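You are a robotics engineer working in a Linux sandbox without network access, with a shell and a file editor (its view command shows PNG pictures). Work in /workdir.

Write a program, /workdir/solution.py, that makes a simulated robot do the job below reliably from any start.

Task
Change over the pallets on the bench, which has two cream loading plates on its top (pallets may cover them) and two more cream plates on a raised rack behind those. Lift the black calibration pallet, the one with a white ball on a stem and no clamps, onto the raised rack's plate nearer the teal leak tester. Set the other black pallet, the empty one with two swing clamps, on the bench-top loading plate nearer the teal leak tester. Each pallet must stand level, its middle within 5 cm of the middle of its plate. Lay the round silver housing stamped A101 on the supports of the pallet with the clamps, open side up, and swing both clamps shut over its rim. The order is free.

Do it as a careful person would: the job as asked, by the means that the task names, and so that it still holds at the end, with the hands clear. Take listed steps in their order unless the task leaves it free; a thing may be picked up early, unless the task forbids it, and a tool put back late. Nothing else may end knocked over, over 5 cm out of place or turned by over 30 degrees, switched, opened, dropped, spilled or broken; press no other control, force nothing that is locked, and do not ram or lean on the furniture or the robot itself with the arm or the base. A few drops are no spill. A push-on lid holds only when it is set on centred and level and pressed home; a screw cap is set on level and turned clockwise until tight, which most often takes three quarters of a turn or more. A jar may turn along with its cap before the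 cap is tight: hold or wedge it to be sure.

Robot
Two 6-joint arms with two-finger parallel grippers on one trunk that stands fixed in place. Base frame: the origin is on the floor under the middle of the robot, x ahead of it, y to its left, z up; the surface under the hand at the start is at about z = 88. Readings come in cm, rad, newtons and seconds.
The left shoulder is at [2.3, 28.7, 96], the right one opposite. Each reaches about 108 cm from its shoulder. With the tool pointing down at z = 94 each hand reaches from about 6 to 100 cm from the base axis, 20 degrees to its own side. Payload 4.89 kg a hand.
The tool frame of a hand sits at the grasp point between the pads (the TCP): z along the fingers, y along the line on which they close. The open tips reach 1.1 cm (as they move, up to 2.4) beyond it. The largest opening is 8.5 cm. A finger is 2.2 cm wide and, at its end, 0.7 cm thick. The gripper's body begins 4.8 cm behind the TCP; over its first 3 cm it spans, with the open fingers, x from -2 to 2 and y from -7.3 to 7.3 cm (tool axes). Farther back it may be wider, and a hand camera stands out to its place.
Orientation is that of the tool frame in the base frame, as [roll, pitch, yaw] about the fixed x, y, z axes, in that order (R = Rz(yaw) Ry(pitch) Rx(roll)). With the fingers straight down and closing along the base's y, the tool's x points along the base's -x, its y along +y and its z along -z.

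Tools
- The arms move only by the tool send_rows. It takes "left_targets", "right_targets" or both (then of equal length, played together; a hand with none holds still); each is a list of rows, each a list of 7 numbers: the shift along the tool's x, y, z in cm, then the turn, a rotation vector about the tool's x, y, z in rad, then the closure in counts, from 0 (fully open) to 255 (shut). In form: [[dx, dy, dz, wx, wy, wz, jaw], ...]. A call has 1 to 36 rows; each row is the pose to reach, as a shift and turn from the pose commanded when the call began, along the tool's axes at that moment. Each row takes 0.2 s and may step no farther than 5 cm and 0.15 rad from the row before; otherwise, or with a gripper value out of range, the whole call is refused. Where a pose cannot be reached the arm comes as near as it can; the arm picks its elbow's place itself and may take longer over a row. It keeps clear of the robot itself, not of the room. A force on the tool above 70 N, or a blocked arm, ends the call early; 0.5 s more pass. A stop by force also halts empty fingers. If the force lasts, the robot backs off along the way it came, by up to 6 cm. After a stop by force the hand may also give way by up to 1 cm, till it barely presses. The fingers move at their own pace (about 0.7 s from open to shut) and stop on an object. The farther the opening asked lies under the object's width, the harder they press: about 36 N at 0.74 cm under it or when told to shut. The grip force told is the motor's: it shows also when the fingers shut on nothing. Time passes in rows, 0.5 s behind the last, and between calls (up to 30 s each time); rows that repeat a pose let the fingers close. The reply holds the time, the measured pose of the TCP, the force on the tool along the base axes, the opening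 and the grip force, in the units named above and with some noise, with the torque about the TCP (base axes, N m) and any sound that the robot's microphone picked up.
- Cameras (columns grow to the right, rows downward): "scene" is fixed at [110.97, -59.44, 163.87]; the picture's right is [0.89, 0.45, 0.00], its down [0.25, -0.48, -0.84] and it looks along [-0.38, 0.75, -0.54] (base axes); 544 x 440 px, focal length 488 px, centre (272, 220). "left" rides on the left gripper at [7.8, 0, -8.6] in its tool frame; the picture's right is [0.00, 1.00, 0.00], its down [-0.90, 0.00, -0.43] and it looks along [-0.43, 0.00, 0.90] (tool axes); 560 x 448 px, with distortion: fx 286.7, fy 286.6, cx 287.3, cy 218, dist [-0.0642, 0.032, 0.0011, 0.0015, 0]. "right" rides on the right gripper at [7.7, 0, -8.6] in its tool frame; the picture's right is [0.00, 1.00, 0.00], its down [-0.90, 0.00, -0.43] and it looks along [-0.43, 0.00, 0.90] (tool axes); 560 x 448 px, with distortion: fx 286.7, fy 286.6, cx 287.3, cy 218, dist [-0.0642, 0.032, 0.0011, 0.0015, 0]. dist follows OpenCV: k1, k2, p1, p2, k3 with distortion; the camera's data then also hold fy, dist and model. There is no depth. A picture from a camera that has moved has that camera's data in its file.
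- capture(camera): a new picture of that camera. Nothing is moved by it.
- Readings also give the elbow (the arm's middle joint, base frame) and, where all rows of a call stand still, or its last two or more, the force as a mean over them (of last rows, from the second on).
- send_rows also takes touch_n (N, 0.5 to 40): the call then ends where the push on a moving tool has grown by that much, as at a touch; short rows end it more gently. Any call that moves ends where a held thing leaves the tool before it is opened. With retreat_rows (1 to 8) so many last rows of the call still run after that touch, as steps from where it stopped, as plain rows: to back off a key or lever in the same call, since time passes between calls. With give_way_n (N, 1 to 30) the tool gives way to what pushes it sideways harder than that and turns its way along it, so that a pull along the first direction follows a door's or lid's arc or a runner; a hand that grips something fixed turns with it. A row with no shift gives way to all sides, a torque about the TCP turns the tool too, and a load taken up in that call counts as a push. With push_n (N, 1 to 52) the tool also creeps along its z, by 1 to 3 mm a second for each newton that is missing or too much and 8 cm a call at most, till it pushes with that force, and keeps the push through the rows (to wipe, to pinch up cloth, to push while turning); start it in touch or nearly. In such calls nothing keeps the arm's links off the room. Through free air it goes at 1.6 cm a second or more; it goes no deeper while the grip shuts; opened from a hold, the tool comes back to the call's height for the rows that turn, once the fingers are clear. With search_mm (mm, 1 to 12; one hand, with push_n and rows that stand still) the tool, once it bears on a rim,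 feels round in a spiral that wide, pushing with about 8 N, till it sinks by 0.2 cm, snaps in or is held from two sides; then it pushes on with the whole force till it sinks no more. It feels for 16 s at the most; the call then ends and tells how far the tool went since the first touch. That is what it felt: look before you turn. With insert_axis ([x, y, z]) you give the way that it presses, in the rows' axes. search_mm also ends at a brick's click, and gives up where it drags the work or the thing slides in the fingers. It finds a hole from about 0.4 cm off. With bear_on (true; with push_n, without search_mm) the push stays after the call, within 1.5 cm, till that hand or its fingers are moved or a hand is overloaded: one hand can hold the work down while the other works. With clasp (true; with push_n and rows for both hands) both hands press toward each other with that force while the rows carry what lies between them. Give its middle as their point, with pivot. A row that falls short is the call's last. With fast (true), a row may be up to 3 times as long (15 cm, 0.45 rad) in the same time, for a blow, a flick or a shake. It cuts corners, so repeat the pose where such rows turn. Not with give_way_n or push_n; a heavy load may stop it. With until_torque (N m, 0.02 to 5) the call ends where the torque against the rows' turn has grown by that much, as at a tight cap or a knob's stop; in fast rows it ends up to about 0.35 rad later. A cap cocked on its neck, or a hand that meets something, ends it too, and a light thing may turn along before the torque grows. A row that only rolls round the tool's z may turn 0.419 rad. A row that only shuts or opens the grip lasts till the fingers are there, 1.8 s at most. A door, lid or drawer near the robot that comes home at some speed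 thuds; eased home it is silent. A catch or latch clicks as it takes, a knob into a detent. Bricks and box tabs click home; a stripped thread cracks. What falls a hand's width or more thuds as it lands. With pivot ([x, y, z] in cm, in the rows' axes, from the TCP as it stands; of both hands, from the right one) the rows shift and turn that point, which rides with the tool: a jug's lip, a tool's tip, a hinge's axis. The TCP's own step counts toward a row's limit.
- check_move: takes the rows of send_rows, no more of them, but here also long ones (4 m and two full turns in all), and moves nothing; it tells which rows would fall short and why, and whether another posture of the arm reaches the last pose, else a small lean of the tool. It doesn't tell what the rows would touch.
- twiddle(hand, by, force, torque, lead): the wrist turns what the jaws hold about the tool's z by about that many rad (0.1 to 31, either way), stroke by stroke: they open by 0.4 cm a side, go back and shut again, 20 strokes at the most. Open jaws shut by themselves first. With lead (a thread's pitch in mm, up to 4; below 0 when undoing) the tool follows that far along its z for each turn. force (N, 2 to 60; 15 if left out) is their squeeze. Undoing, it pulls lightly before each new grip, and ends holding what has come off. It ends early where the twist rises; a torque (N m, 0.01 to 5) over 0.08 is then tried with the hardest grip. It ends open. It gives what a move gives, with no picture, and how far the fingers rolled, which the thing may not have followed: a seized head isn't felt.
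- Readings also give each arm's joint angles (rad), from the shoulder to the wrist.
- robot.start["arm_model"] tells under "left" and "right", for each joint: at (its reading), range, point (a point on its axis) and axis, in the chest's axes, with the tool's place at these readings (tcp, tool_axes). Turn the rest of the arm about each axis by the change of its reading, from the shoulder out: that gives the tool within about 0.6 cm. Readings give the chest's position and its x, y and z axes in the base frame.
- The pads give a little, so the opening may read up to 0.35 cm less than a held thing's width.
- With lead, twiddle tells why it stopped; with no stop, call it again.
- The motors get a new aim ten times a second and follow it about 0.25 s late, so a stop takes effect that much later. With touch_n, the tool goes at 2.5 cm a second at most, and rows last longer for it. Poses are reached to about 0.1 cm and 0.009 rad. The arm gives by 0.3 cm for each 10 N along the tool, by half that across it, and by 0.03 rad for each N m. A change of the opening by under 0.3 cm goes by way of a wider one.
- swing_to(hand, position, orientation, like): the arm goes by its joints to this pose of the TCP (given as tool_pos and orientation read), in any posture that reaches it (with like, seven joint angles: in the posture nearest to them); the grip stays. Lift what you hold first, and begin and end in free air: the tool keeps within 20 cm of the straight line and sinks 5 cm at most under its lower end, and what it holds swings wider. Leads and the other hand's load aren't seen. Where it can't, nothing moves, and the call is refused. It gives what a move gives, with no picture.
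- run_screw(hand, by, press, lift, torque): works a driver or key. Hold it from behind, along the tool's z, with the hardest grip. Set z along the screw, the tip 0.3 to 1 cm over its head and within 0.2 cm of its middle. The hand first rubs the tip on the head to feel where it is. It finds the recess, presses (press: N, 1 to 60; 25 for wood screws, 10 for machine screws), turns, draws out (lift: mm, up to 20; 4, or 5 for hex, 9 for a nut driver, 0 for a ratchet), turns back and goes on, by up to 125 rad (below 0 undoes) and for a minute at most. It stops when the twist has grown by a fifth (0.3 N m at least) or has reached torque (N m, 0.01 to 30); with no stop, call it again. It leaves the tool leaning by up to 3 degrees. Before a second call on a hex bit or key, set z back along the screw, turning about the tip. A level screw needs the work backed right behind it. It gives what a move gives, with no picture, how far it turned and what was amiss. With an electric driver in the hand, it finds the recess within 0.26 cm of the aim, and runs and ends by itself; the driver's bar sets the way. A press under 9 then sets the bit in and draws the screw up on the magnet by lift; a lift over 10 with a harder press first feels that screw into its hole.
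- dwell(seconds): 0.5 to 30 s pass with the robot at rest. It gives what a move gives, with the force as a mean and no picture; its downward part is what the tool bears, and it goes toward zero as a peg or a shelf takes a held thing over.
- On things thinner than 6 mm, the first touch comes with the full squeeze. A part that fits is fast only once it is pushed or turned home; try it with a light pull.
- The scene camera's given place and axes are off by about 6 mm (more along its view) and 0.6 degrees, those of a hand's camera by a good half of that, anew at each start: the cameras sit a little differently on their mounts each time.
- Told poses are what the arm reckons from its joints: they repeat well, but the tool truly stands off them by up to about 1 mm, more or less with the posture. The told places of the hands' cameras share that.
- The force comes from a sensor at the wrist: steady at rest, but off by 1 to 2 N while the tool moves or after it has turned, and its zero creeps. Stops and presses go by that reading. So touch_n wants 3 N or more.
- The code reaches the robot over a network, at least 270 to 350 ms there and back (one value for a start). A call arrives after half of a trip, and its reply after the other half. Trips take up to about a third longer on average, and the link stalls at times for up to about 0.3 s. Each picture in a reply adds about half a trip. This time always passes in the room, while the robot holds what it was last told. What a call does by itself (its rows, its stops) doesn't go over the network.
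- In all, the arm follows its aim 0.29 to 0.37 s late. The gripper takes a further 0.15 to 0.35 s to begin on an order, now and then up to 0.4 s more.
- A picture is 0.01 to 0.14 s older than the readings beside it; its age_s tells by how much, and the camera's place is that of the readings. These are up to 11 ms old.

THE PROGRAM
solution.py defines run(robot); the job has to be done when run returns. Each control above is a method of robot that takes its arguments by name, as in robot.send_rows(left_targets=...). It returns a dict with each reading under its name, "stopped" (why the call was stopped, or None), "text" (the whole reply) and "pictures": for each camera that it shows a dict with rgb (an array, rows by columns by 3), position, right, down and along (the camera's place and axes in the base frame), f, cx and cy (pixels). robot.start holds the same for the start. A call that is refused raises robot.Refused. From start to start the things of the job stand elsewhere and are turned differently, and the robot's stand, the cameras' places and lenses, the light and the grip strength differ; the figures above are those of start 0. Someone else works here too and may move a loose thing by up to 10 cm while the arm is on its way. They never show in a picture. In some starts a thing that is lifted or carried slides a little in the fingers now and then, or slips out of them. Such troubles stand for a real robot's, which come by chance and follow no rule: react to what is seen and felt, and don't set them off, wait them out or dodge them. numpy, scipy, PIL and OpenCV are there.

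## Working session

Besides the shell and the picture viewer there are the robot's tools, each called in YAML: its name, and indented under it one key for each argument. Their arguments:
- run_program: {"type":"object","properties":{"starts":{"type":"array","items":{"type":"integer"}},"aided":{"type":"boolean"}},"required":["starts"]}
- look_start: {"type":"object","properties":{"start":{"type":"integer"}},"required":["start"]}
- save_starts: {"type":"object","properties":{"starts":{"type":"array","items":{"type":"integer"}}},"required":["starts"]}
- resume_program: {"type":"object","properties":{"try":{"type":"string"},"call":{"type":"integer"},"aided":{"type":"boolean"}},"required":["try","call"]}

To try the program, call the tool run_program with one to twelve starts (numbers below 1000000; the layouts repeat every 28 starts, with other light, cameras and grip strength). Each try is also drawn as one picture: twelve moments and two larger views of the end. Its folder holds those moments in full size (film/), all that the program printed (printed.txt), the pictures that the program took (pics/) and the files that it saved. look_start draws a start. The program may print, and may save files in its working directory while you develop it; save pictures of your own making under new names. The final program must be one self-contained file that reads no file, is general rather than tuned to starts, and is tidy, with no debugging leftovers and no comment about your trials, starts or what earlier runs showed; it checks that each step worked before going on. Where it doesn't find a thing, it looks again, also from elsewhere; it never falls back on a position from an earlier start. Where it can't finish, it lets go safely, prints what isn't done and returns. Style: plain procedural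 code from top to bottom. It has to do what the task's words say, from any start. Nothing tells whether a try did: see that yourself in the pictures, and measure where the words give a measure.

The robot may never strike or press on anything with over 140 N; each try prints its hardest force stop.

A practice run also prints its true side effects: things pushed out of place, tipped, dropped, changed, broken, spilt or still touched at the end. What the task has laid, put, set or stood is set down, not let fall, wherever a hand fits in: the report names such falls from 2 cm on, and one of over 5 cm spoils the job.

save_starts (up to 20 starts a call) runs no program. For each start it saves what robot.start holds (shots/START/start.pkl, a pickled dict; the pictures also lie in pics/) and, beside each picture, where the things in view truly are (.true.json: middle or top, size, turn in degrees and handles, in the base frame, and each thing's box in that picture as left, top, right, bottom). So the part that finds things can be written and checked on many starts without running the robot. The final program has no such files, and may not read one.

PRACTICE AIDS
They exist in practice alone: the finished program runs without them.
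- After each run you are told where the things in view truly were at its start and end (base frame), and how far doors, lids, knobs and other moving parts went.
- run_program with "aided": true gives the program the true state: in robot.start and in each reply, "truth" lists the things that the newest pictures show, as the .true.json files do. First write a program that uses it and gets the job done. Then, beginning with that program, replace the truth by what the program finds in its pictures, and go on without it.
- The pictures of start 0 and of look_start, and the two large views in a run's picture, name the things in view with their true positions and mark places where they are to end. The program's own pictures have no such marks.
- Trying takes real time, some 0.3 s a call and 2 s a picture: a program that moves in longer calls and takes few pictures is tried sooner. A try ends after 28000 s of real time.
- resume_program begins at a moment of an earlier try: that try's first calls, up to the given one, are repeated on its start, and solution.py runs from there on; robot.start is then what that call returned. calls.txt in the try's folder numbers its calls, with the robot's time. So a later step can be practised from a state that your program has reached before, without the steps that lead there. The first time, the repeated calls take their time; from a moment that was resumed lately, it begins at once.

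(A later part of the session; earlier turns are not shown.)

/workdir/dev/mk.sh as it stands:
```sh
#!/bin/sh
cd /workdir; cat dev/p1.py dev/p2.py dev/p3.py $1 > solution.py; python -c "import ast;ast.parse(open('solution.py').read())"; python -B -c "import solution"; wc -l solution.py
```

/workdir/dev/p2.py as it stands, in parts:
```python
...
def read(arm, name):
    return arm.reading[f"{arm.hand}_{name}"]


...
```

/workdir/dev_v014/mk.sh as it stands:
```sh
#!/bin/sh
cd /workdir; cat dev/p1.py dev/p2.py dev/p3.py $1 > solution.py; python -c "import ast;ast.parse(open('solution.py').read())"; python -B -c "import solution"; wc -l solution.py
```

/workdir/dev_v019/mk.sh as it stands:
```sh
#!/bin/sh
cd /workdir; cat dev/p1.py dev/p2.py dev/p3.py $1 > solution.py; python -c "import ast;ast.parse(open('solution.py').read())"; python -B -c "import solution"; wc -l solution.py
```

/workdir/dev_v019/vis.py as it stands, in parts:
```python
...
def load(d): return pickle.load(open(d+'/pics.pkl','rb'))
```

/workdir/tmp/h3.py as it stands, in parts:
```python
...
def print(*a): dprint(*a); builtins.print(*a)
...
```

run_program:
  starts: [1,15]
  aided: true

```text
start 1: the program ran to its end; ended at 521 s after 185 calls; force stops 0; side effects: none; picture: runs/020_start1/film.png
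truly, at the start (base frame, cm): calibration pallet middle [62.9, 22.5, 95.3], turned -90.0 degrees; left buffer slot top [97.8, 22.5, 101.0], turned -90.0 degrees; fixture pallet middle [62.8, -2.5, 94.7], turned -90.0 degrees; left loading station top [65.5, 22.5, 89.2], turned -90.0 degrees; cast housing middle [38.7, -29.8, 89.7], turned -157.0 degrees; seat of pallet twenty-two top [65.5, -2.5, 96.7], turned -90.0 degrees; left swing clamp of pallet twenty-two middle [74.7, 5.2, 101.6], turned to 95.0 degrees (shut 0.0, open 95.0); right swing clamp of pallet twenty-two middle [56.3, -10.2, 101.6], turned to 95.0 degrees (shut 0.0, open 95.0)
truly, at the end (base frame, cm): calibration pallet middle [95.2, 22.5, 107.1], turned -90.0 degrees; left buffer slot top [97.8, 22.5, 101.0], turned -90.0 degrees; fixture pallet middle [62.9, 22.5, 94.7], turned -90.0 degrees; left loading station top [65.5, 22.5, 89.2], turned -90.0 degrees; cast housing middle [65.6, 22.5, 98.4], turned -84.0 degrees; seat of pallet twenty-two top [65.5, 22.5, 96.7], turned -90.0 degrees; left swing clamp of pallet twenty-two middle [74.1, 30.2, 101.6], turned to 0.0 degrees (shut 0.0, open 95.0); right swing clamp of pallet twenty-two middle [56.9, 14.7, 101.6], turned to -0.0 degrees (shut 0.0, open 95.0); lid latch middle [60.0, 43.8, 101.2], turned to 0.0 degrees (shut 0.0, open 95.0); tester reset button middle [52.2, 48.0, 94.4], slid to -0.0 (shut 0.0, open 0.3); leak tester lid middle [70.9, 57.0, 98.9], turned to -0.0 degrees (shut 0.0, open 100.0); leak test button middle [52.2, 53.0, 94.4], slid to -0.0 (shut 0.0, open 0.3)
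truly, parts that move: left swing clamp of pallet twenty-two turns from 0 (shut) to 95 (open) degrees: 95 at the start, -0 to 95 on the way, 0 at the end; right swing clamp of pallet twenty-two turns from 0 (shut) to 95 (open) degrees: 95 at the start, -0 to 95 on the way, -0 at the end; lid latch turns from 0 (shut) to 95 (open) degrees: 0 at the start, 0 to 0 on the way, 0 at the end; leak tester lid turns from 0 (shut) to 100 (open) degrees: -0 at the start, -0 to -0 on the way, -0 at the end; tester reset button slides from 0 (shut) to 3 (open) mm: -0 at the start, -0 to -0 on the way, -0 at the end; probe carriage slides from 0 (shut) to 90 (open) mm: 0 at the start, 0 to 0 on the way, 0 at the end; probe plunger slides from 0 (shut) to 60 (open) mm: -0 at the start, -0 to -0 on the way, -0 at the end; leak test button slides from 0 (shut) to 3 (open) mm: -0 at the start, -0 to -0 on the way, -0 at the end
Done: both pallets are in place and the housing is clamped.

start 15: the program ran to its end; ended at 772 s after 269 calls; force stops 0; side effects: none; picture: runs/020_start15/film.png
truly, at the start (base frame, cm): calibration pallet middle [67.9, 22.5, 95.3], turned -90.0 degrees; left buffer slot top [102.8, 22.5, 101.0], turned -90.0 degrees; fixture pallet middle [67.8, -2.5, 94.7], turned -90.0 degrees; left loading station top [70.5, 22.5, 89.2], turned -90.0 degrees; cast housing middle [41.4, -33.2, 89.7], turned 40.0 degrees; seat of pallet twenty-two top [70.5, -2.5, 96.7], turned -90.0 degrees; left swing clamp of pallet twenty-two middle [79.7, 5.2, 101.6], turned to 95.0 degrees (shut 0.0, open 95.0); right swing clamp of pallet twenty-two middle [61.3, -10.2, 101.6], turned to 95.0 degrees (shut 0.0, open 95.0); probe plunger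 middle [78.0, -35.0, 104.2], slid to -0.0 (shut 0.0, open 6.0); probe carriage middle [84.1, -34.8, 114.7], slid to 0.0 (shut 0.0, open 9.0)
truly, at the end (base frame, cm): calibration pallet middle [100.1, 22.5, 107.1], turned -90.0 degrees; left buffer slot top [102.8, 22.5, 101.0], turned -90.0 degrees; fixture pallet middle [67.9, 22.5, 94.7], turned -90.0 degrees; cast housing middle [70.5, 22.5, 98.4], turned 59.0 degrees; seat of pallet twenty-two top [70.5, 22.5, 96.7], turned -90.0 degrees; left swing clamp of pallet twenty-two middle [79.2, 30.2, 101.6], turned to 0.0 degrees (shut 0.0, open 95.0); right swing clamp of pallet twenty-two middle [61.9, 14.8, 101.6], turned to -0.0 degrees (shut 0.0, open 95.0); lid latch middle [65.0, 43.8, 101.2], turned to 0.0 degrees (shut 0.0, open 95.0); tester reset button middle [57.2, 48.0, 94.4], slid to -0.0 (shut 0.0, open 0.3); leak tester lid middle [75.9, 57.0, 98.9], turned to -0.0 degrees (shut 0.0, open 100.0); leak test button middle [57.2, 53.0, 94.4], slid to -0.0 (shut 0.0, open 0.3)
truly, parts that move: left swing clamp of pallet twenty-two turns from 0 (shut) to 95 (open) degrees: 95 at the start, -0 to 95 on the way, 0 at the end; right swing clamp of pallet twenty-two turns from 0 (shut) to 95 (open) degrees: 95 at the start, -0 to 95 on the way, -0 at the end; probe plunger slides from 0 (shut) to 60 (open) mm: -0 at the start, -0 to -0 on the way, -0 at the end; probe carriage slides from 0 (shut) to 90 (open) mm: 0 at the start, 0 to 0 on the way, 0 at the end; lid latch turns from 0 (shut) to 95 (open) degrees: 0 at the start, 0 to 0 on the way, 0 at the end; leak tester lid turns from 0 (shut) to 100 (open) degrees: -0 at the start, -0 to -0 on the way, -0 at the end; tester reset button slides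 from 0 (shut) to 3 (open) mm: -0 at the start, -0 to -0 on the way, -0 at the end; leak test button slides from 0 (shut) to 3 (open) mm: -0 at the start, -0 to -0 on the way, -0 at the end
Trying again: the housing is not between the fingers.
Trying again: the housing is no longer where it was.
Trying again: the fingers did not get round the housing.
Trying again: the housing is not seen in the hand as it was gripped.
Done: both pallets are in place and the housing is clamped.
```

```bash
cd /workdir; dev/lg < runs/020_start15/log.txt | awk '/Trying again/ && !f {f=1; for(i=NR-6;i<NR;i++) print a[i]} {a[NR]=$0} f' | head -130
```

```text
 pic67 fit housi [ 41.6 -33.2 89.0 4.9 -0.1 2.1] s0.8 true [41.6, -33.3, 90.7] 41.0 2
 t411.7 [ 40.6 -23.6 103.1 4.6 -0.5 -15.9] F[-0.1, 0.0, -6.1] w1.2 g20.0 
 pic68 fit housi [ 41.4 -33.2 100.0 5.0 -0.1 0.5] s0.8 true [41.4, -33.3, 101.7] 41.0 1
 t428.4 [ 33.0 4.1 103.2 59.7 -0.5 -16.7] F[0.2, 0.2, -5.7] w1.3 g20.6 
 pic69 fit housi [ 41.3 -0.6 100.0 60.2 -0.0 0.7] s0.8 true [41.4, -0.7, 101.7] 96.0 1
 t437.6 [ 47.8 4.2 103.2 60.1 -0.2 -16.8] F[0.1, 0.3, -0.2] w0.0 g15.4 STOP18 held thing left the tool; the commanded 
Trying again: the housing is not between the fingers.
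 t442.1 [ 47.8 4.2 103.2 60.1 -0.2 -16.8] F[0.3, 0.2, 0.1] w4.0 g0.0 
 t448.2 [ 44.8 5.9 114.7 60.1 -0.2 -16.8] F[0.0, 0.2, -0.4] w4.0 g0.1 
 pic70 fit housi [54.5 -0.8 89.0 62.8 -2.5 -5.2] s0.9 true [54.4, -0.9, 90.7] 98.0 6
 t456.0 [ 70.6 22.5 116.7 -39.5 -0. -0.0] F[-3.0, -2.6, -1.0] w8.5 g0.1 
 pic71 clamp 95 [95.0, 95.0]
 pic71 clamp 98 [95.0, 95.0]
 t466.8 [ 41.8 -2.6 109.0 98.7 0.9 -15.1 ] F[0.9, 1.5, 0.4] w4.0 g0.0 
 t468.8 [ 41.8 -2.5 102.6 98.7 1.3 -15.2] F[0.3, 1.3, 0.7] w4.0 g0.1 
 pic72 fit housi [54.5 -0.8 89.1 98.6 1.1 -6.0] s1.0 true [54.4, -0.9, 90.7] 98.0 6
 t473.8 [ 43.9 -2.3 95.0 98.7 1.2 -15.6] F[0.1, 0.0, 0.1] w4.0 g0.0 
 pic73 fit housing NONE
Trying again: the housing is no longer where it was.
 t477.1 [ 43.9 -2.3 95.0 98.7 1.2 -15.6] F[0.2, 0.0, -0.2] w4.0 g0.1 
 t483.2 [ 40.7 -2.6 106.5 98.5 1.2 -15.6] F[0.1, 0.2, -1.0] w4.0 g0.0 
 pic74 fit housing NONE
 t487.6 [ 40.7 -2.6 109.0 98.5 1.2 -15.6] F[-0.2, 0.0, -0.6] w8.5 g0.0 
 t498.5 [ 49.5 0.8 118.5 -41.9 -9.1 4.1 ] F[-3.0, -4.1, -1.8] w8.5 g0.0 
 pic75 scan housi [ 48.4 5.4 88.7 105.3 1.6 -3.4] s1.0 true [48.4, 5.5, 90.3] 105.0 4
 t502.0 [ 47.1 5.7 115.7 -40.7 -3.5 1.8] F[-3.1, -4.2, -1.3] w8.5 g0.2 
 pic76 fit housi [ 48.5 5.5 88.7 105.2 1.7 -3.3] s1.0 true [48.4, 5.5, 90.3] 105.0 4
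 t506.5 [ 70.5 22.5 116.6 -39.9 -0. 0.0] F[-3.5, -4.7, -1.7] w8.5 g0.0 
 pic77 clamp 95 [95.0, 95.0]
 pic77 clamp 96 [95.0, 95.0]
 t518.2 [ 41.7 -2.0 109.2 133.8 3.4 -10.6] F[0.1, 1.3, -0.6] w3.9 g0.0 
 t519.5 [ 41.7 -2. 108.8 133.8 3.4 -10.6] F[0.5, 0.9, 0.2] w3.9 g0.2 
 pic78 fit housi [ 48.4 5.4 88.7 141.2 3.5 -1.8] s0.9 true [48.4, 5.5, 90.3] 105.0 4
 t521.3 [ 41.7 -2.0 108.4 133.8 3.6 -10.2] F[-0.2, 0.2, -0.2] w3.9 g0.0 
Trying again: the fingers did not get round the housing.
 t522.9 [ 41.6 -2.0 108.4 133.8 3.6 -10.2] F[0.0, 0.2, -0.4] w3.9 g0.2 
 t526.8 [ 40.7 -2.3 115.3 132.9 3.5 -9.8] F[-0.5, 0.3, -0.3] w4.0 g0.1 
 pic79 fit housi [ 48.5 5.4 88.7 141.2 3.5 -1.8 ] s1.0 true [48.4, 5.5, 90.3] 105.0 4
 t539.1 [ 70.5 22.5 116.7 -39.6 -0.0 -0.0] F[-3.9, -4.6, -1.3] w8.5 g0.1 
 pic80 clamp 95 [95.0, 95.0]
 pic80 clamp 96 [95.0, 95.0]
 t550.2 [ 36.5 2.6 108.9 105.2 1.8 -12.9] F[0.0, -0.4, -0.1] w4.0 g0.1 
 t552.2 [ 36.5 2.6 102.9 105.2 1.8 -12.9] F[-0.4, -0.7, 0.2] w4.0 g0.1 
 pic81 fit housi [ 48.4 5.5 88.7 105.2 1.8 -3.5] s1.0 true [48.4, 5.5, 90.3] 105.0 4
 t557.2 [ 38.3 2.9 95.0 105.2 1.8 -12.9] F[-0.2, 0.2, 0.1] w4.0 g0.1 
 pic82 fit housi [ 48.4 5.5 88.7 105.1 2.0 -3.5] s0.9 true [48.4, 5.5, 90.3] 105.0 4
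 t560.7 [ 39.2 3.1 91.1 105.2 1.8 -12.9] F[-0.2, -0.4, 0.2] w4.0 g0.0 
 pic83 fit housi [ 48.4 5.4 88.7 105.2 2.3 -3.4] s0.9 true [48.4, 5.5, 90.3] 105.0 4
 t563.6 [ 39.2 3.1 91.0 105.1 1.7 -12.7 ] F[-0.8, 0.0, -0.1] w1.0 g19.7 
 pic84 fit housi [ 48.6 5.5 88.6 105.2 2.6 -3.5] s0.9 true [48.5, 5.5, 90.3] 105.0 4
 t566.9 [ 39.3 3.0 94.0 105.2 -0.5 -9.6 ] F[-0.1, -0.3, -6.3] w1.2 g19.9 
 pic85 fit housi [ 48.2 5.5 90.1 105.7 -0.1 5.7 ] s0.9 true [48.5, 5.6, 91.7] 105.0 6
 t570.4 [ 39.3 3.0 94.0 104.9 -0.5 -15.3] F[0.3, 0.2, -4.5] w1.2 g20.0 
 pic86 fit housi [ 48.5 5.5 91.0 105.3 -0.3 0.3 ] s0.9 true [48.7, 5.5, 92.7] 105.0 0
 t576.7 [ 39.3 3.0 103.1 105. -0.1 -15.5 ] F[0.1, 0.0, -6.2] w1.2 g20.1 
 pic87 fit housi [ 48.6 5.5 100.1 105.1 0.3 -0.1] s0.9 true [48.7, 5.5, 101.8] 105.0 0
 t584.8 [ 40.3 4.0 103.2 60.3 -0.5 -15.5 ] F[-1.1, -1.4, -5.0] w1.2 g19.2 
 pic88 fit housi [ 48.6 -0.6 100.1 60.5 -0.3 0.9 ] s0.9 true [48.7, -0.7, 101.8] 60.0 1
 t598.2 [ 65.6 4.2 103.3 59.9 -0.2 -16.7] F[0.0, -0.2, -4.0] w1.4 g19.5 
 pic89 fit housing NONE
Trying again: the housing is not seen in the hand as it was gripped.
 t602.5 [ 64.3 4.2 103.4 59.9 -0.2 -17.1] F[0.2, -0.2, 0.0] w0.0 g14.8 STOP6 held thing left the tool; the commanded p
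 t604.9 [ 64.3 4.2 103.4 59.9 -0.2 -17.2] F[-0.1, -0.3, 0.1] w4.0 g0.1 
 t611.0 [ 61.2 5.9 114.9 59.9 -0.2 -17.2] F[0.2, 0.1, -0.6] w4.0 g0.0 
 pic90 fit housi [72.7 0.4 89.6 59.6 8.5 -4.8] s1.0 true [72.7, 0.7, 91.2] 59.0 10
 t618.8 [ 70.5 22.5 116.7 -39.5 0. -0.2] F[-3.1, -2.9, -1.1] w8.5 g0.1 
 pic91 clamp 96 [95.0, 95.0]
 pic91 clamp 92 [95.0, 95.0]
 t626.8 [ 62.8 8.5 108.9 59.6 8.3 -14.3 ] F[0.1, 0.4, 0.5] w4.0 g0.1 
 t628.9 [ 62.9 8.6 103.3 59.6 8.3 -14.3 ] F[-0.3, 0.7, 0.6] w4.0 g0.2 
 pic92 fit housi [72.7 0.4 89.6 59.6 8.4 -4.8] s1.0 true [72.7, 0.7, 91.2] 59.0 10
 t633.9 [ 63.9 6.5 95.6 59.5 8.4 -14.7 ] F[-0.1, 0.3, -0.3] w4.0 g0.1 
 pic93 fit housi [72.7 0.4 89.6 59.6 8.6 -4.7] s0.9 true [72.7, 0.7, 91.2] 59.0 10
 t637.3 [ 64.5 5.6 91.8 59.5 9. -14.3 ] F[0.0, -0.4, -0.2] w4.0 g0.0 
 pic94 fit housi [72.6 0.4 89.6 59.4 9.1 -4.8] s0.9 true [72.7, 0.7, 91.2] 59.0 10
 t640.2 [ 64.5 5.6 91.8 59.5 8.7 -13.9 ] F[-0.5, -1.0, -0.2] w1.0 g19.9 
 pic95 fit housi [72.7 0.4 89.5 59.7 9.1 -4.7] s0.9 true [72.8, 0.7, 91.2] 60.0 10
 t644.5 [64.5 3.2 96.2 59.7 -0.1 -9.4] F[0.2, 0.0, -6.0] w1.2 g20.0 
 pic96 fit housi [72.5 -1.3 92.1 60.3 -0.8 6.9] s0.9 true [72.7, -1.5, 93.8] 60.0 6
 t648.0 [ 64.5 3.3 96.1 59.2 0.4 -16.1] F[0.0, -0.5, -5.0] w1.2 g19.9 
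 pic97 fit housi [72.8 -1.5 93.1 59.7 0.3 0.1] s0.9 true [72.9, -1.7, 94.8] 59.0 0
 t654.3 [ 64.5 3.2 103.2 58.7 0.1 -16.3] F[-0.6, -0.1, -5.9] w1.2 g19.4 
 pic98 fit housi [ 72.7 -1.6 100.1 59.3 0.0 0.1] s0.9 true [72.8, -1.7, 101.8] 59.0 0
 t661.8 [ 65.1 13.3 103.1 59.2 0.2 -16.4] F[1.5, 3.1, -4.7] w1.2 g20.0 STOP12 force on the tool changed by as much as 
 pic99 fit housi [ 73.3 8.5 100.1 59.6 0.0 0.7] s0.8 true [73.4, 8.4, 101.7] 59.0 0
 t670.4 [ 65.4 20.1 103.1 60.1 0.1 -17.1] F[0.5, -0.8, -5.8] w1.2 g19.9 
 pic100 fit housi [ 73.8 15.4 100.1 60.8 -0.0 -0.0] s0.8 true [73.8, 15.3, 101.8] 60.0 0
 t677.1 [ 62.2 27.3 103.2 60.0 0.1 -16.9] F[-0.1, -0.4, -5.3] w1.2 g19.8 
 pic101 fit housi [ 70.5 22.5 100.1 60.5 -0.0 0.4] s0.8 true [70.6, 22.5, 101.8] 60.0 0
 t681.4 [ 62.2 27.3 101.0 59.5 0.2 -17.3] F[0.0, 0.3, -5.3] w1.2 g19.7 
 pic102 fit housi [70.5 22.4 97.9 60.0 0.1 0.0] s0.8 true [70.6, 22.4, 99.7] 60.0 0
 t687.5 [ 62.1 27.4 99.7 59.7 -0.1 -17.6] F[-0.9, -0.1, -4.9] w1.2 g19.6 STOP17 force on the tool changed by as much as 
 t689.7 [ 62.3 27.3 99.8 59.7 0. -17.6] F[-0.3, -0.3, -0.3] w4.0 g0.0 
 t695.8 [ 59.1 29.1 111.1 59.7 0. -17.6] F[-0.1, -0.1, -0.4] w4.0 g0.1 
 pic103 fit housi [70.4 22.5 96.8 59.7 0.1 0.0] s0.9 true [70.5, 22.5, 98.4] 59.0 0
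 t703.6 [ 70.5 22.5 116.7 -39.5 -0.2 0.0] F[-2.9, -2.4, -1.2] w8.4 g0.0 
 pic104 clamp 94 [95.0, 91.0]
 pic104 clamp 89 [95.0, 91.0]
 t706.8 [ 79.4 30.5 109.3 -43.6 0.2 -0.2] F[-2.7, -2.8, -0.9] w4.0 g0.1 
 t710.5 [ 79.4 30.6 103.4 -43.6 0.2 0.3] F[0.1, 0.3, 0.1] w4.0 g0.0 
 t712.7 [ 79.3 30.5 103.4 -43.5 0.1 0.2] F[-2.2, -1.3, 0.0] w1.2 g20.1 
 t721.0 [ 79.5 30.5 103.3 -141.7 -0.1 0.3] F[-2.0, -5.7, -0.5] w1.3 g20.2 
 t723.2 [ 79.5 30.6 103.4 -142.8 -0.1 0.3] F[-1.6, -2.2, -1.1] w4.0 g0.1 
 t725.3 [ 79.4 30.6 109.3 -142.8 -0.1 0.3] F[-1.7, -2.4, -1.3] w4.0 g0.1 
 t731.5 [ 61.8 14.4 109.3 -48.6 0. 0.3] F[0.5, 0.0, -0.2] w4.0 g0.0 
 t735.1 [ 61.7 14.4 103.4 -48.5 0.2 -0.2] F[-0.1, -0.6, 0.5] w3.9 g0.1 
 t737.4 [ 61.6 14.4 103.4 -48.5 0.2 -0.2] F[-2.6, -2.2, 1.2] w1.2 g19.9 
 t743.6 [ 61.5 14.4 103.4 -141.6 -0.2 -0.0] F[-9.7, -5.5, 0.1] w1.3 g19.5 
 t746.1 [ 61.5 14.4 103.4 -141.5 -0.2 -0.0] F[-1.8, -2.6, -0.9] w4.0 g0.0 
 t748.1 [ 61.7 14.5 109.3 -142.5 0.1 0.0] F[-1.3, -1.9, -1.5] w4.0 g0.1 
 t754.8 [ 70.5 22.5 116.6 -39.6 -0.1 -0.0] F[-0.2, 0.4, -0.4] w8.5 g0.0 
 pic105 clamp 3 [0.0, -0.0]
 pic105 clamp -3 [0.0, -0.0]
 t759.9 [ 88.1 25.4 126.9 -11.5 -30.0 0.0] F[1.7, 0.4, -0.7] w8.5 g0.0 
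 pic106 scan calib [102.7 22.5 101.1 0.4 -0.1 0. ] s0.9 true [100.1, 22.5, 107.1] -90.0 0
 t763.4 [ 91.8 24.7 125.2 -11.5 -30.0 0.0] F[1.7, 0.9, 0.2] w8.5 g0.0 
 pic107 fit calib [102.8 22.5 101.2 0.4 -0.6 0.0] s0.8 true [100.1, 22.5, 107.1] -90.0 0
 t767.9 [ 66.9 23.5 126.4 -16.5 -7.6 0.0] F[1.3, 0.5, 0.0] w8.5 g0.0 
 pic108 scan housi [70.5 22.5 96.8 59.8 0.0 0.0] s0.9 true [70.5, 22.5, 98.4] 59.0 0
 t771.2 [ 67.7 23.4 123.6 -16.5 -7.2 -0.2] F[0.7, 0.7, 0.4] w8.5 g0.0 
 pic109 fit housi [70.5 22.5 96.7 59.8 0.0 0.0] s0.9 true [70.5, 22.5, 98.4] 59.0 0
Done: both pallets are in place and the housing is clamped.
```

View /workdir/runs/020_start15/film.png

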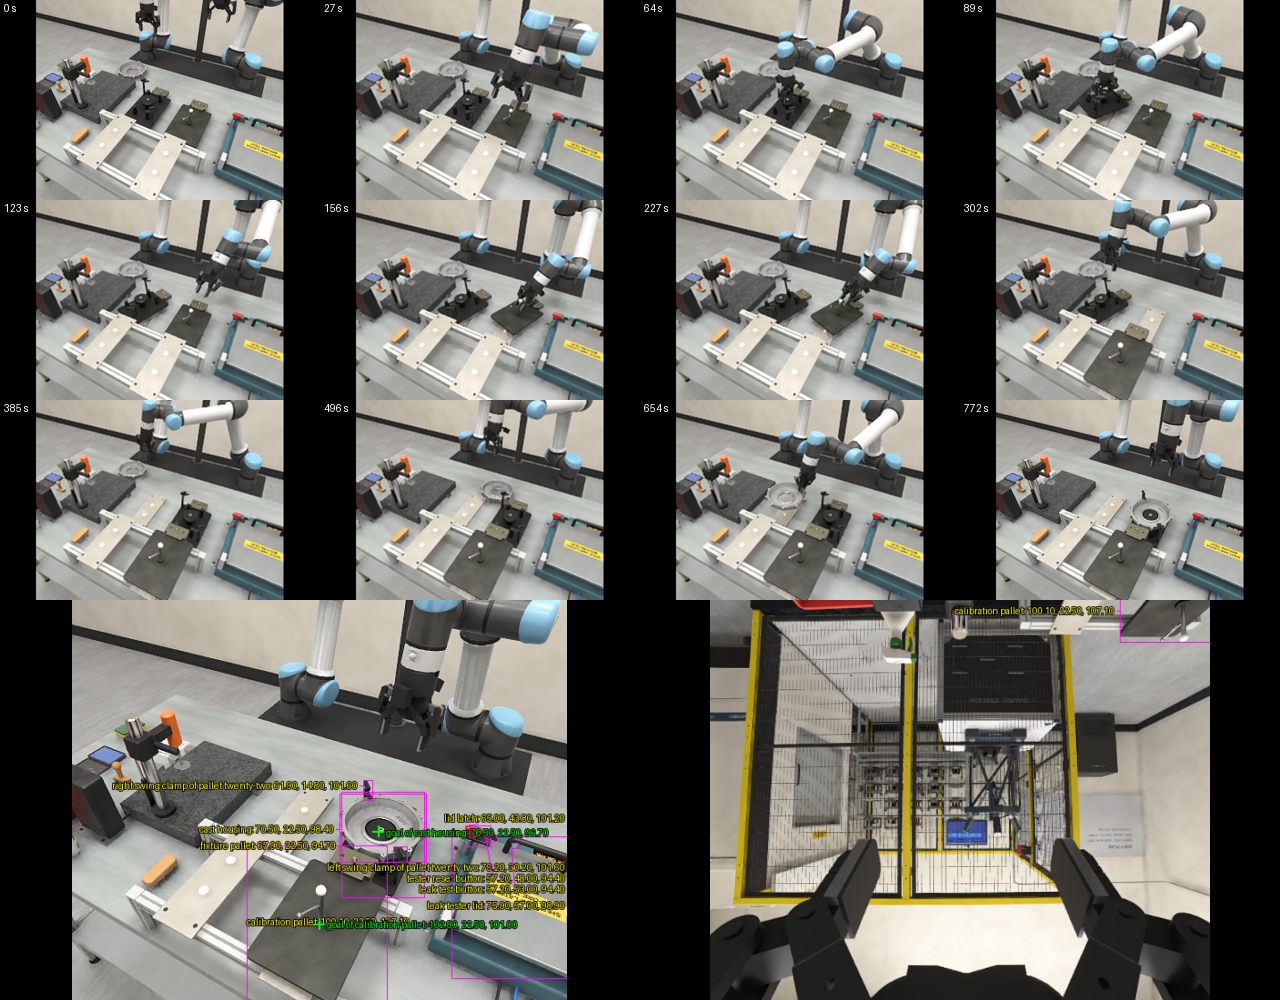

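```bash
cd /workdir; python - <<'EOF'
import glob,re,collections
G=collections.defaultdict(list)
for f in glob.glob('runs/*/log.txt')+glob.glob('runs/*/printed.txt'):
    k=int(re.search(r'start(\d+)',f).group(1))
    G[k]+=[float(x) for x in re.findall(r' g(\d+\.\d)',open(f).read()) if float(x)>10]
import numpy as np
for k in sorted(G): 
    if G[k]: print(k,round(np.median(G[k]),1),end='; ')
EOF
echo; python - <<'EOF'
import pickle
L=pickle.load(open('/workdir/runs/020_start15/pics.pkl','rb'))
for i in (65,66,67,68,69,85,86,87,88,89):
    t=[x for x in L[i]['truth'] if x['name']=='cast housing']
    print(i,L[i]['tool'][:3,3].round(2),L[i]['opening'],[(x['centre'],x['yaw'],x['tilt']) for x in t])
EOF
cat dev/show.py | head -30; python dev/show.py runs/020_start15 2 1 84 87 88 89
```

```text
0 35.8; 1 30.5; 2 28.7; 3 28.7; 4 43.8; 5 23.8; 6 33.7; 7 40.4; 8 23.8; 9 21.9; 10 40.7; 11 25.8; 12 19.9; 13 35.7; 14 28.6; 15 19.8; 16 27.7; 17 32.7; 18 43.7; 19 43.6; 
65 [ 40.73 -23.77  91.08] 1.0 [([41.5, -33.3, 89.7], 41.0, 0)]
66 [ 40.71 -23.66  92.5 ] 1.16 [([41.4, -33.1, 90.4], 41.0, 4)]
67 [ 40.81 -23.76  92.41] 1.24 [([41.6, -33.3, 90.7], 41.0, 2)]
68 [ 40.67 -23.66 103.17] 1.28 [([41.4, -33.3, 101.7], 41.0, 1)]
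69 [ 33.03   4.18 103.25] 1.32 [([41.4, -0.7, 101.7], 96.0, 1)]
85 [39.39  3.07 94.05] 1.2 [([48.5, 5.6, 91.7], 105.0, 6)]
86 [39.39  3.07 94.06] 1.24 [([48.7, 5.5, 92.7], 105.0, 0)]
87 [ 39.39   3.06 103.17] 1.24 [([48.7, 5.5, 101.8], 105.0, 0)]
88 [ 40.32   4.06 103.21] 1.24 [([48.7, -0.7, 101.8], 60.0, 1)]
89 [ 65.61   4.23 103.33] 1.44 [([72.7, 0.1, 95.5], 60.0, 31)]
import sys,pickle; sys.path.insert(0,'dev')
from p1 import *
from t2 import draw
from mont import mont
import glob
def loadrun(r):
    d=r if '/' in str(r) else glob.glob(f'runs/{int(r):03d}_*')[0]
    return pickle.load(open(d+'/pics.pkl','rb'))
def TH(e):
    L=(BALL_PALLET,CLAMP_PALLET,PLATE,HOUSING)
    return [t for t in L if (t.name==e if isinstance(e,str) else np.allclose(t.edges[-1],e[-1]))][0]
def V(p): return make_view(p,p['mount'],p['tool'],p['opening'])
def fixed(p):
    c=V(p).camera; return dict(p,right=c[:3,0],down=c[:3,1],along=c[:3,2],position=c[:3,3],cx=p['cx']-.5,cy=p['cy']-.5)
if __name__=='__main__':
    P=loadrun(sys.argv[1]); idx=list(map(int,sys.argv[4:])); ims=[]
    for i in idx:
        v=V(P[i]); im=cv2.resize(P[i]['rgb'],None,fx=2,fy=2)
        for e,p in P[i]['fits']: draw(v,TH(e),p,im)
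        ims.append(im)
    mont(ims,'tmp/m.png',int(sys.argv[2]),float(sys.argv[3])/2,labels=idx)
```

View /workdir/tmp/m.png

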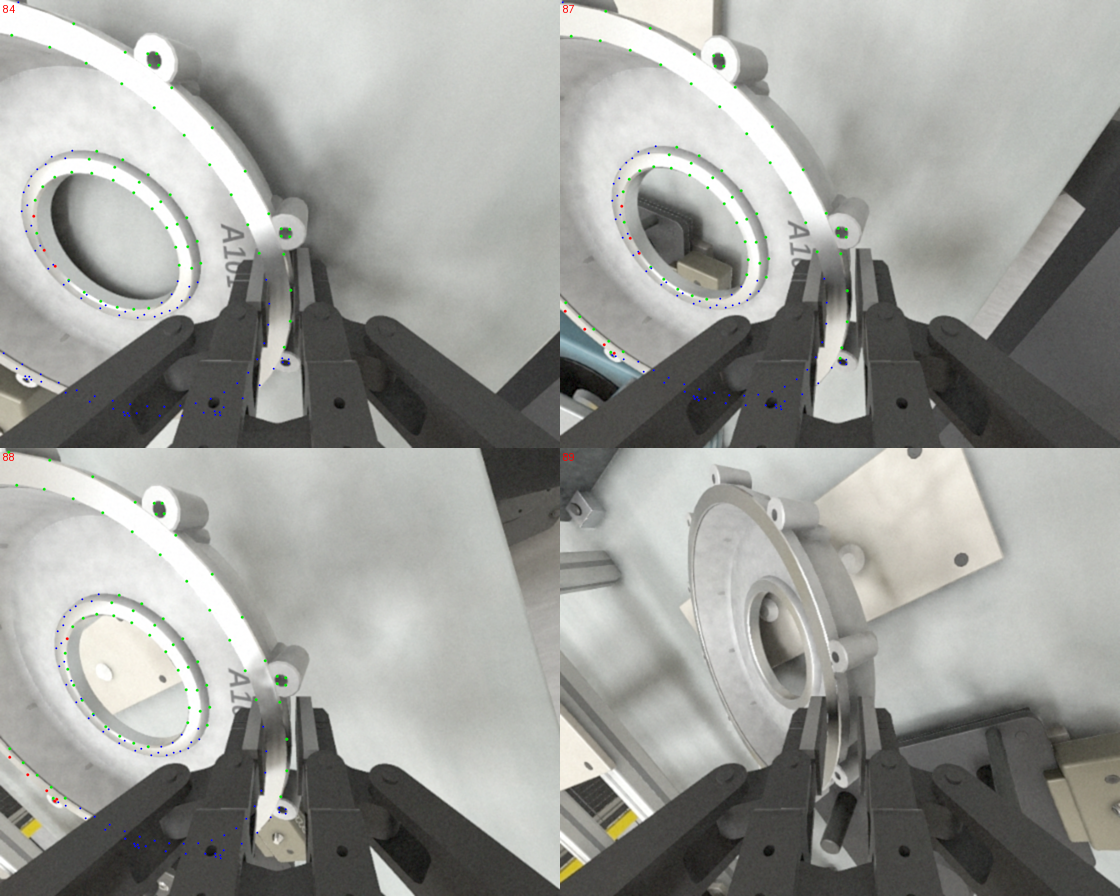

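```bash
cd /workdir; dev/mk.sh; grep -n -i "truth\|open(\|pickle\|debug\|start [0-9]" solution.py; python - <<'EOF'
import ast,re
s=open('/workdir/solution.py').read(); t=ast.parse(s)
names=[n.name for n in t.body if isinstance(n,(ast.FunctionDef,ast.ClassDef))]+[x.id for n in t.body if isinstance(n,ast.Assign) for tg in n.targets for x in ast.walk(tg) if isinstance(x,ast.Name)]
print('unused:',[n for n in names if len(re.findall(r'\b'+n+r'\b',s))<2])
EOF
tail -45 solution.py
```

```text
810 solution.py
unused: ['run']
    raise Trouble("the clamps are not seen at their stops")


# ---------------------------------------------------------------- the job

def run(robot):
    left, right = [SimpleNamespace(robot=robot, hand=hand, side=side, reading=robot.start,
                                   opening=WIDE, mount=np.eye(4), load=None, trail=[])
                   for hand, side in (("left", 1), ("right", -1))]
    arm = left
    to_do = ["calibration pallet onto the rack", "clamp pallet onto the loading plate",
             "housing onto the clamp pallet", "clamps shut", "last check"]
    try:
        tester = find_tester(left, right)
        arm, idle = (left, right) if tester[1, 3] > 0 else (right, left)
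        travel(idle, hand_at(54, 34 * idle.side, BENCH_Z + 72, lean=60))
        rack = calibrate(arm, find_rack_plate(arm, tester))
        station = level_at(rack @ STATION, PLATE_Z)

        transfer(arm, BALL_PALLET, find(arm, BALL_PALLET, station), rack)
        to_do.pop(0)

        plate = level_at(find(arm, PLATE, station, within=12), PLATE_Z)
        pallet = find(arm, CLAMP_PALLET, station @ frame(y=-25 * arm.side))
        pallet = level_at(transfer(arm, CLAMP_PALLET, pallet, plate), PLATE_Z)
        to_do.pop(0)

        housing = find(arm, HOUSING, frame(38, -10 * arm.side, BENCH_Z))
        transfer(arm, HOUSING, housing, pallet @ SEAT)
        to_do.pop(0)

        set_clamps(arm, pallet, CLAMP_SHUT)
        to_do.pop(0)

        for thing, goal in ((BALL_PALLET, rack), (HOUSING, pallet @ SEAT)):
            if not rests_on(find(arm, thing, goal), goal):
                raise Trouble(f"the {thing.name} has not stayed in its place")
        print("Done: both pallets are in place and the housing is clamped.")
    except (Trouble, robot.Refused) as trouble:
        print(f"Stopped: {trouble}. Not done: {'; '.join(to_do)}.")
        with suppress(robot.Refused):
            if arm.load:
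                put_back(arm)
            if arm.opening == 0:
                let_go(arm)
```

run_program:
  starts: [28,41,62,87]

```text
start 28: the program ran to its end; ended at 366 s after 127 calls; force stops 0; side effects: none; picture: runs/021_start28/film.png
truly, at the start (base frame, cm): calibration pallet middle [67.9, 27.5, 95.3], turned -90.0 degrees; left buffer slot top [102.8, 27.5, 101.0], turned -90.0 degrees; fixture pallet middle [67.9, 2.5, 94.7], turned -90.0 degrees; left loading station top [70.5, 27.5, 89.2], turned -90.0 degrees; cast housing middle [37.5, 2.0, 89.7], turned -180.0 degrees; seat of pallet twenty-two top [70.5, 2.5, 96.7], turned -90.0 degrees; left swing clamp of pallet twenty-two middle [79.7, 10.2, 101.6], turned to 95.0 degrees (shut 0.0, open 95.0); right swing clamp of pallet twenty-two middle [61.3, -5.2, 101.6], turned to 95.0 degrees (shut 0.0, open 95.0); lid latch middle [65.0, 48.8, 101.2], turned to 0.0 degrees (shut 0.0, open 95.0)
truly, at the end (base frame, cm): calibration pallet middle [100.2, 27.5, 107.1], turned -90.0 degrees; left buffer slot top [102.8, 27.5, 101.0], turned -90.0 degrees; fixture pallet middle [67.9, 27.5, 94.7], turned -90.0 degrees; cast housing middle [70.5, 27.5, 98.4], turned -120.0 degrees; seat of pallet twenty-two top [70.5, 27.5, 96.7], turned -90.0 degrees; left swing clamp of pallet twenty-two middle [79.1, 35.2, 101.6], turned to 0.0 degrees (shut 0.0, open 95.0); right swing clamp of pallet twenty-two middle [61.9, 19.8, 101.6], turned to -0.0 degrees (shut 0.0, open 95.0); lid latch middle [65.0, 48.8, 101.2], turned to 0.0 degrees (shut 0.0, open 95.0); tester reset button middle [57.2, 53.0, 94.4], slid to -0.0 (shut 0.0, open 0.3); leak tester lid middle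 [75.9, 62.0, 98.9], turned to -0.0 degrees (shut 0.0, open 100.0); leak test button middle [57.2, 58.0, 94.4], slid to -0.0 (shut 0.0, open 0.3)
truly, parts that move: left swing clamp of pallet twenty-two turns from 0 (shut) to 95 (open) degrees: 95 at the start, -0 to 95 on the way, 0 at the end; right swing clamp of pallet twenty-two turns from 0 (shut) to 95 (open) degrees: 95 at the start, -0 to 95 on the way, -0 at the end; lid latch turns from 0 (shut) to 95 (open) degrees: 0 at the start, 0 to 0 on the way, 0 at the end; leak tester lid turns from 0 (shut) to 100 (open) degrees: -0 at the start, -0 to -0 on the way, -0 at the end; tester reset button slides from 0 (shut) to 3 (open) mm: -0 at the start, -0 to -0 on the way, -0 at the end; leak test button slides from 0 (shut) to 3 (open) mm: -0 at the start, -0 to -0 on the way, -0 at the end; probe plunger slides from 0 (shut) to 60 (open) mm: -0 at the start, -0 to -0 on the way, -0 at the end; probe carriage slides from 0 (shut) to 90 (open) mm: 0 at the start, 0 to 0 on the way, 0 at the end
Done: both pallets are in place and the housing is clamped.

start 41: the program ran to its end; ended at 393 s after 139 calls; force stops 0; side effects: none; picture: runs/021_start41/film.png
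truly, at the start (base frame, cm): calibration pallet middle [67.8, 22.5, 95.3], turned -90.0 degrees; left buffer slot top [102.8, 22.5, 101.0], turned -90.0 degrees; fixture pallet middle [67.8, -2.5, 94.7], turned -90.0 degrees; left loading station top [70.5, 22.5, 89.2], turned -90.0 degrees; cast housing middle [43.8, -35.0, 89.7], turned 47.0 degrees; seat of pallet twenty-two top [70.5, -2.5, 96.7], turned -90.0 degrees; left swing clamp of pallet twenty-two middle [79.7, 5.2, 101.6], turned to 95.0 degrees (shut 0.0, open 95.0); right swing clamp of pallet twenty-two middle [61.3, -10.2, 101.6], turned to 95.0 degrees (shut 0.0, open 95.0)
truly, at the end (base frame, cm): calibration pallet middle [100.1, 22.5, 107.1], turned -90.0 degrees; left buffer slot top [102.8, 22.5, 101.0], turned -90.0 degrees; fixture pallet middle [67.8, 22.5, 94.7], turned -90.0 degrees; cast housing middle [70.6, 22.5, 98.4], turned 96.0 degrees; seat of pallet twenty-two top [70.5, 22.5, 96.7], turned -90.0 degrees; left swing clamp of pallet twenty-two middle [79.1, 30.3, 101.6], turned to 0.0 degrees (shut 0.0, open 95.0); right swing clamp of pallet twenty-two middle [61.9, 14.7, 101.6], turned to -0.0 degrees (shut 0.0, open 95.0); lid latch middle [65.0, 43.8, 101.2], turned to 0.0 degrees (shut 0.0, open 95.0); tester reset button middle [57.2, 48.0, 94.4], slid to -0.0 (shut 0.0, open 0.3); leak tester lid middle [75.9, 57.0, 98.9], turned to -0.0 degrees (shut 0.0, open 100.0)
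truly, parts that move: left swing clamp of pallet twenty-two turns from 0 (shut) to 95 (open) degrees: 95 at the start, -0 to 95 on the way, 0 at the end; right swing clamp of pallet twenty-two turns from 0 (shut) to 95 (open) degrees: 95 at the start, -0 to 95 on the way, -0 at the end; lid latch turns from 0 (shut) to 95 (open) degrees: 0 at the start, 0 to 0 on the way, 0 at the end; leak tester lid turns from 0 (shut) to 100 (open) degrees: -0 at the start, -0 to -0 on the way, -0 at the end; tester reset button slides from 0 (shut) to 3 (open) mm: -0 at the start, -0 to -0 on the way, -0 at the end; probe plunger slides from 0 (shut) to 60 (open) mm: -0 at the start, -0 to -0 on the way, -0 at the end; probe carriage slides from 0 (shut) to 90 (open) mm: 0 at the start, 0 to 0 on the way, 0 at the end
Done: both pallets are in place and the housing is clamped.

start 62: the program ran to its end; ended at 361 s after 127 calls; force stops 0; side effects: none; picture: runs/021_start62/film.png
truly, at the start (base frame, cm): calibration pallet middle [62.9, 27.5, 95.3], turned -90.0 degrees; left buffer slot top [97.8, 27.5, 101.0], turned -90.0 degrees; fixture pallet middle [62.9, 2.5, 94.7], turned -90.0 degrees; left loading station top [65.5, 27.5, 89.2], turned -90.0 degrees; cast housing middle [29.8, 8.8, 89.7], turned -179.0 degrees; seat of pallet twenty-two top [65.5, 2.5, 96.7], turned -90.0 degrees; left swing clamp of pallet twenty-two middle [74.7, 10.2, 101.6], turned to 95.0 degrees (shut 0.0, open 95.0); right swing clamp of pallet twenty-two middle [56.3, -5.2, 101.6], turned to 95.0 degrees (shut 0.0, open 95.0); lid latch middle [60.0, 48.8, 101.2], turned to 0.0 degrees (shut 0.0, open 95.0); tester reset button middle [52.2, 53.0,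 94.4], slid to -0.0 (shut 0.0, open 0.3); leak test button middle [52.2, 58.0, 94.4], slid to -0.0 (shut 0.0, open 0.3)
truly, at the end (base frame, cm): calibration pallet middle [95.1, 27.5, 107.1], turned -90.0 degrees; left buffer slot top [97.8, 27.5, 101.0], turned -90.0 degrees; fixture pallet middle [62.8, 27.5, 94.7], turned -90.0 degrees; cast housing middle [65.5, 27.5, 98.4], turned -120.0 degrees; seat of pallet twenty-two top [65.5, 27.5, 96.7], turned -90.0 degrees; left swing clamp of pallet twenty-two middle [74.1, 35.2, 101.6], turned to 0.0 degrees (shut 0.0, open 95.0); right swing clamp of pallet twenty-two middle [56.9, 19.8, 101.6], turned to -0.0 degrees (shut 0.0, open 95.0); lid latch middle [60.0, 48.8, 101.2], turned to 0.0 degrees (shut 0.0, open 95.0); tester reset button middle [52.2, 53.0, 94.4], slid to -0.0 (shut 0.0, open 0.3); leak tester lid middle [70.9, 62.0, 98.9], turned to -0.0 degrees (shut 0.0, open 100.0); leak test button middle [52.2, 58.0, 94.4], slid to -0.0 (shut 0.0, open 0.3)
truly, parts that move: left swing clamp of pallet twenty-two turns from 0 (shut) to 95 (open) degrees: 95 at the start, -0 to 95 on the way, 0 at the end; right swing clamp of pallet twenty-two turns from 0 (shut) to 95 (open) degrees: 95 at the start, -0 to 95 on the way, -0 at the end; lid latch turns from 0 (shut) to 95 (open) degrees: 0 at the start, 0 to 0 on the way, 0 at the end; tester reset button slides from 0 (shut) to 3 (open) mm: -0 at the start, -0 to -0 on the way, -0 at the end; leak test button slides from 0 (shut) to 3 (open) mm: -0 at the start, -0 to -0 on the way, -0 at the end; leak tester lid turns from 0 (shut) to 100 (open) degrees: -0 at the start, -0 to -0 on the way, -0 at the end; probe carriage slides from 0 (shut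) to 90 (open) mm: 0 at the start, 0 to 0 on the way, 0 at the end
Done: both pallets are in place and the housing is clamped.

start 87: the program ran to its end; ended at 356 s after 126 calls; force stops 0; side effects: none; picture: runs/021_start87/film.png
truly, at the start (base frame, cm): calibration pallet middle [62.9, 22.5, 95.3], turned -90.0 degrees; left buffer slot top [97.8, 22.5, 101.0], turned -90.0 degrees; fixture pallet middle [62.8, -2.5, 94.7], turned -90.0 degrees; left loading station top [65.5, 22.5, 89.2], turned -90.0 degrees; cast housing middle [35.3, -32.5, 89.7], turned -62.0 degrees; seat of pallet twenty-two top [65.5, -2.5, 96.7], turned -90.0 degrees; left swing clamp of pallet twenty-two middle [74.7, 5.2, 101.6], turned to 95.0 degrees (shut 0.0, open 95.0); right swing clamp of pallet twenty-two middle [56.3, -10.2, 101.6], turned to 95.0 degrees (shut 0.0, open 95.0)
truly, at the end (base frame, cm): calibration pallet middle [95.1, 22.5, 107.1], turned -90.0 degrees; left buffer slot top [97.8, 22.5, 101.0], turned -90.0 degrees; fixture pallet middle [62.9, 22.5, 94.7], turned -90.0 degrees; cast housing middle [65.6, 22.5, 98.4], turned -13.0 degrees; seat of pallet twenty-two top [65.5, 22.5, 96.7], turned -90.0 degrees; left swing clamp of pallet twenty-two middle [74.2, 30.2, 101.6], turned to 0.0 degrees (shut 0.0, open 95.0); right swing clamp of pallet twenty-two middle [56.9, 14.8, 101.6], turned to -0.0 degrees (shut 0.0, open 95.0); lid latch middle [60.0, 43.8, 101.2], turned to 0.0 degrees (shut 0.0, open 95.0); tester reset button middle [52.2, 48.0, 94.4], slid to -0.0 (shut 0.0, open 0.3); leak tester lid middle [70.9, 57.0, 98.9], turned to -0.0 degrees (shut 0.0, open 100.0); leak test button middle [52.2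, 53.0, 94.4], slid to -0.0 (shut 0.0, open 0.3)
truly, parts that move: left swing clamp of pallet twenty-two turns from 0 (shut) to 95 (open) degrees: 95 at the start, -0 to 95 on the way, 0 at the end; right swing clamp of pallet twenty-two turns from 0 (shut) to 95 (open) degrees: 95 at the start, -0 to 95 on the way, -0 at the end; lid latch turns from 0 (shut) to 95 (open) degrees: 0 at the start, 0 to 0 on the way, 0 at the end; leak tester lid turns from 0 (shut) to 100 (open) degrees: -0 at the start, -0 to -0 on the way, -0 at the end; tester reset button slides from 0 (shut) to 3 (open) mm: -0 at the start, -0 to -0 on the way, -0 at the end; leak test button slides from 0 (shut) to 3 (open) mm: -0 at the start, -0 to -0 on the way, -0 at the end; probe carriage slides from 0 (shut) to 90 (open) mm: 0 at the start, 0 to 0 on the way, 0 at the end; probe plunger slides from 0 (shut) to 60 (open) mm: -0 at the start, -0 to -0 on the way, -0 at the end
Done: both pallets are in place and the housing is clamped.
```

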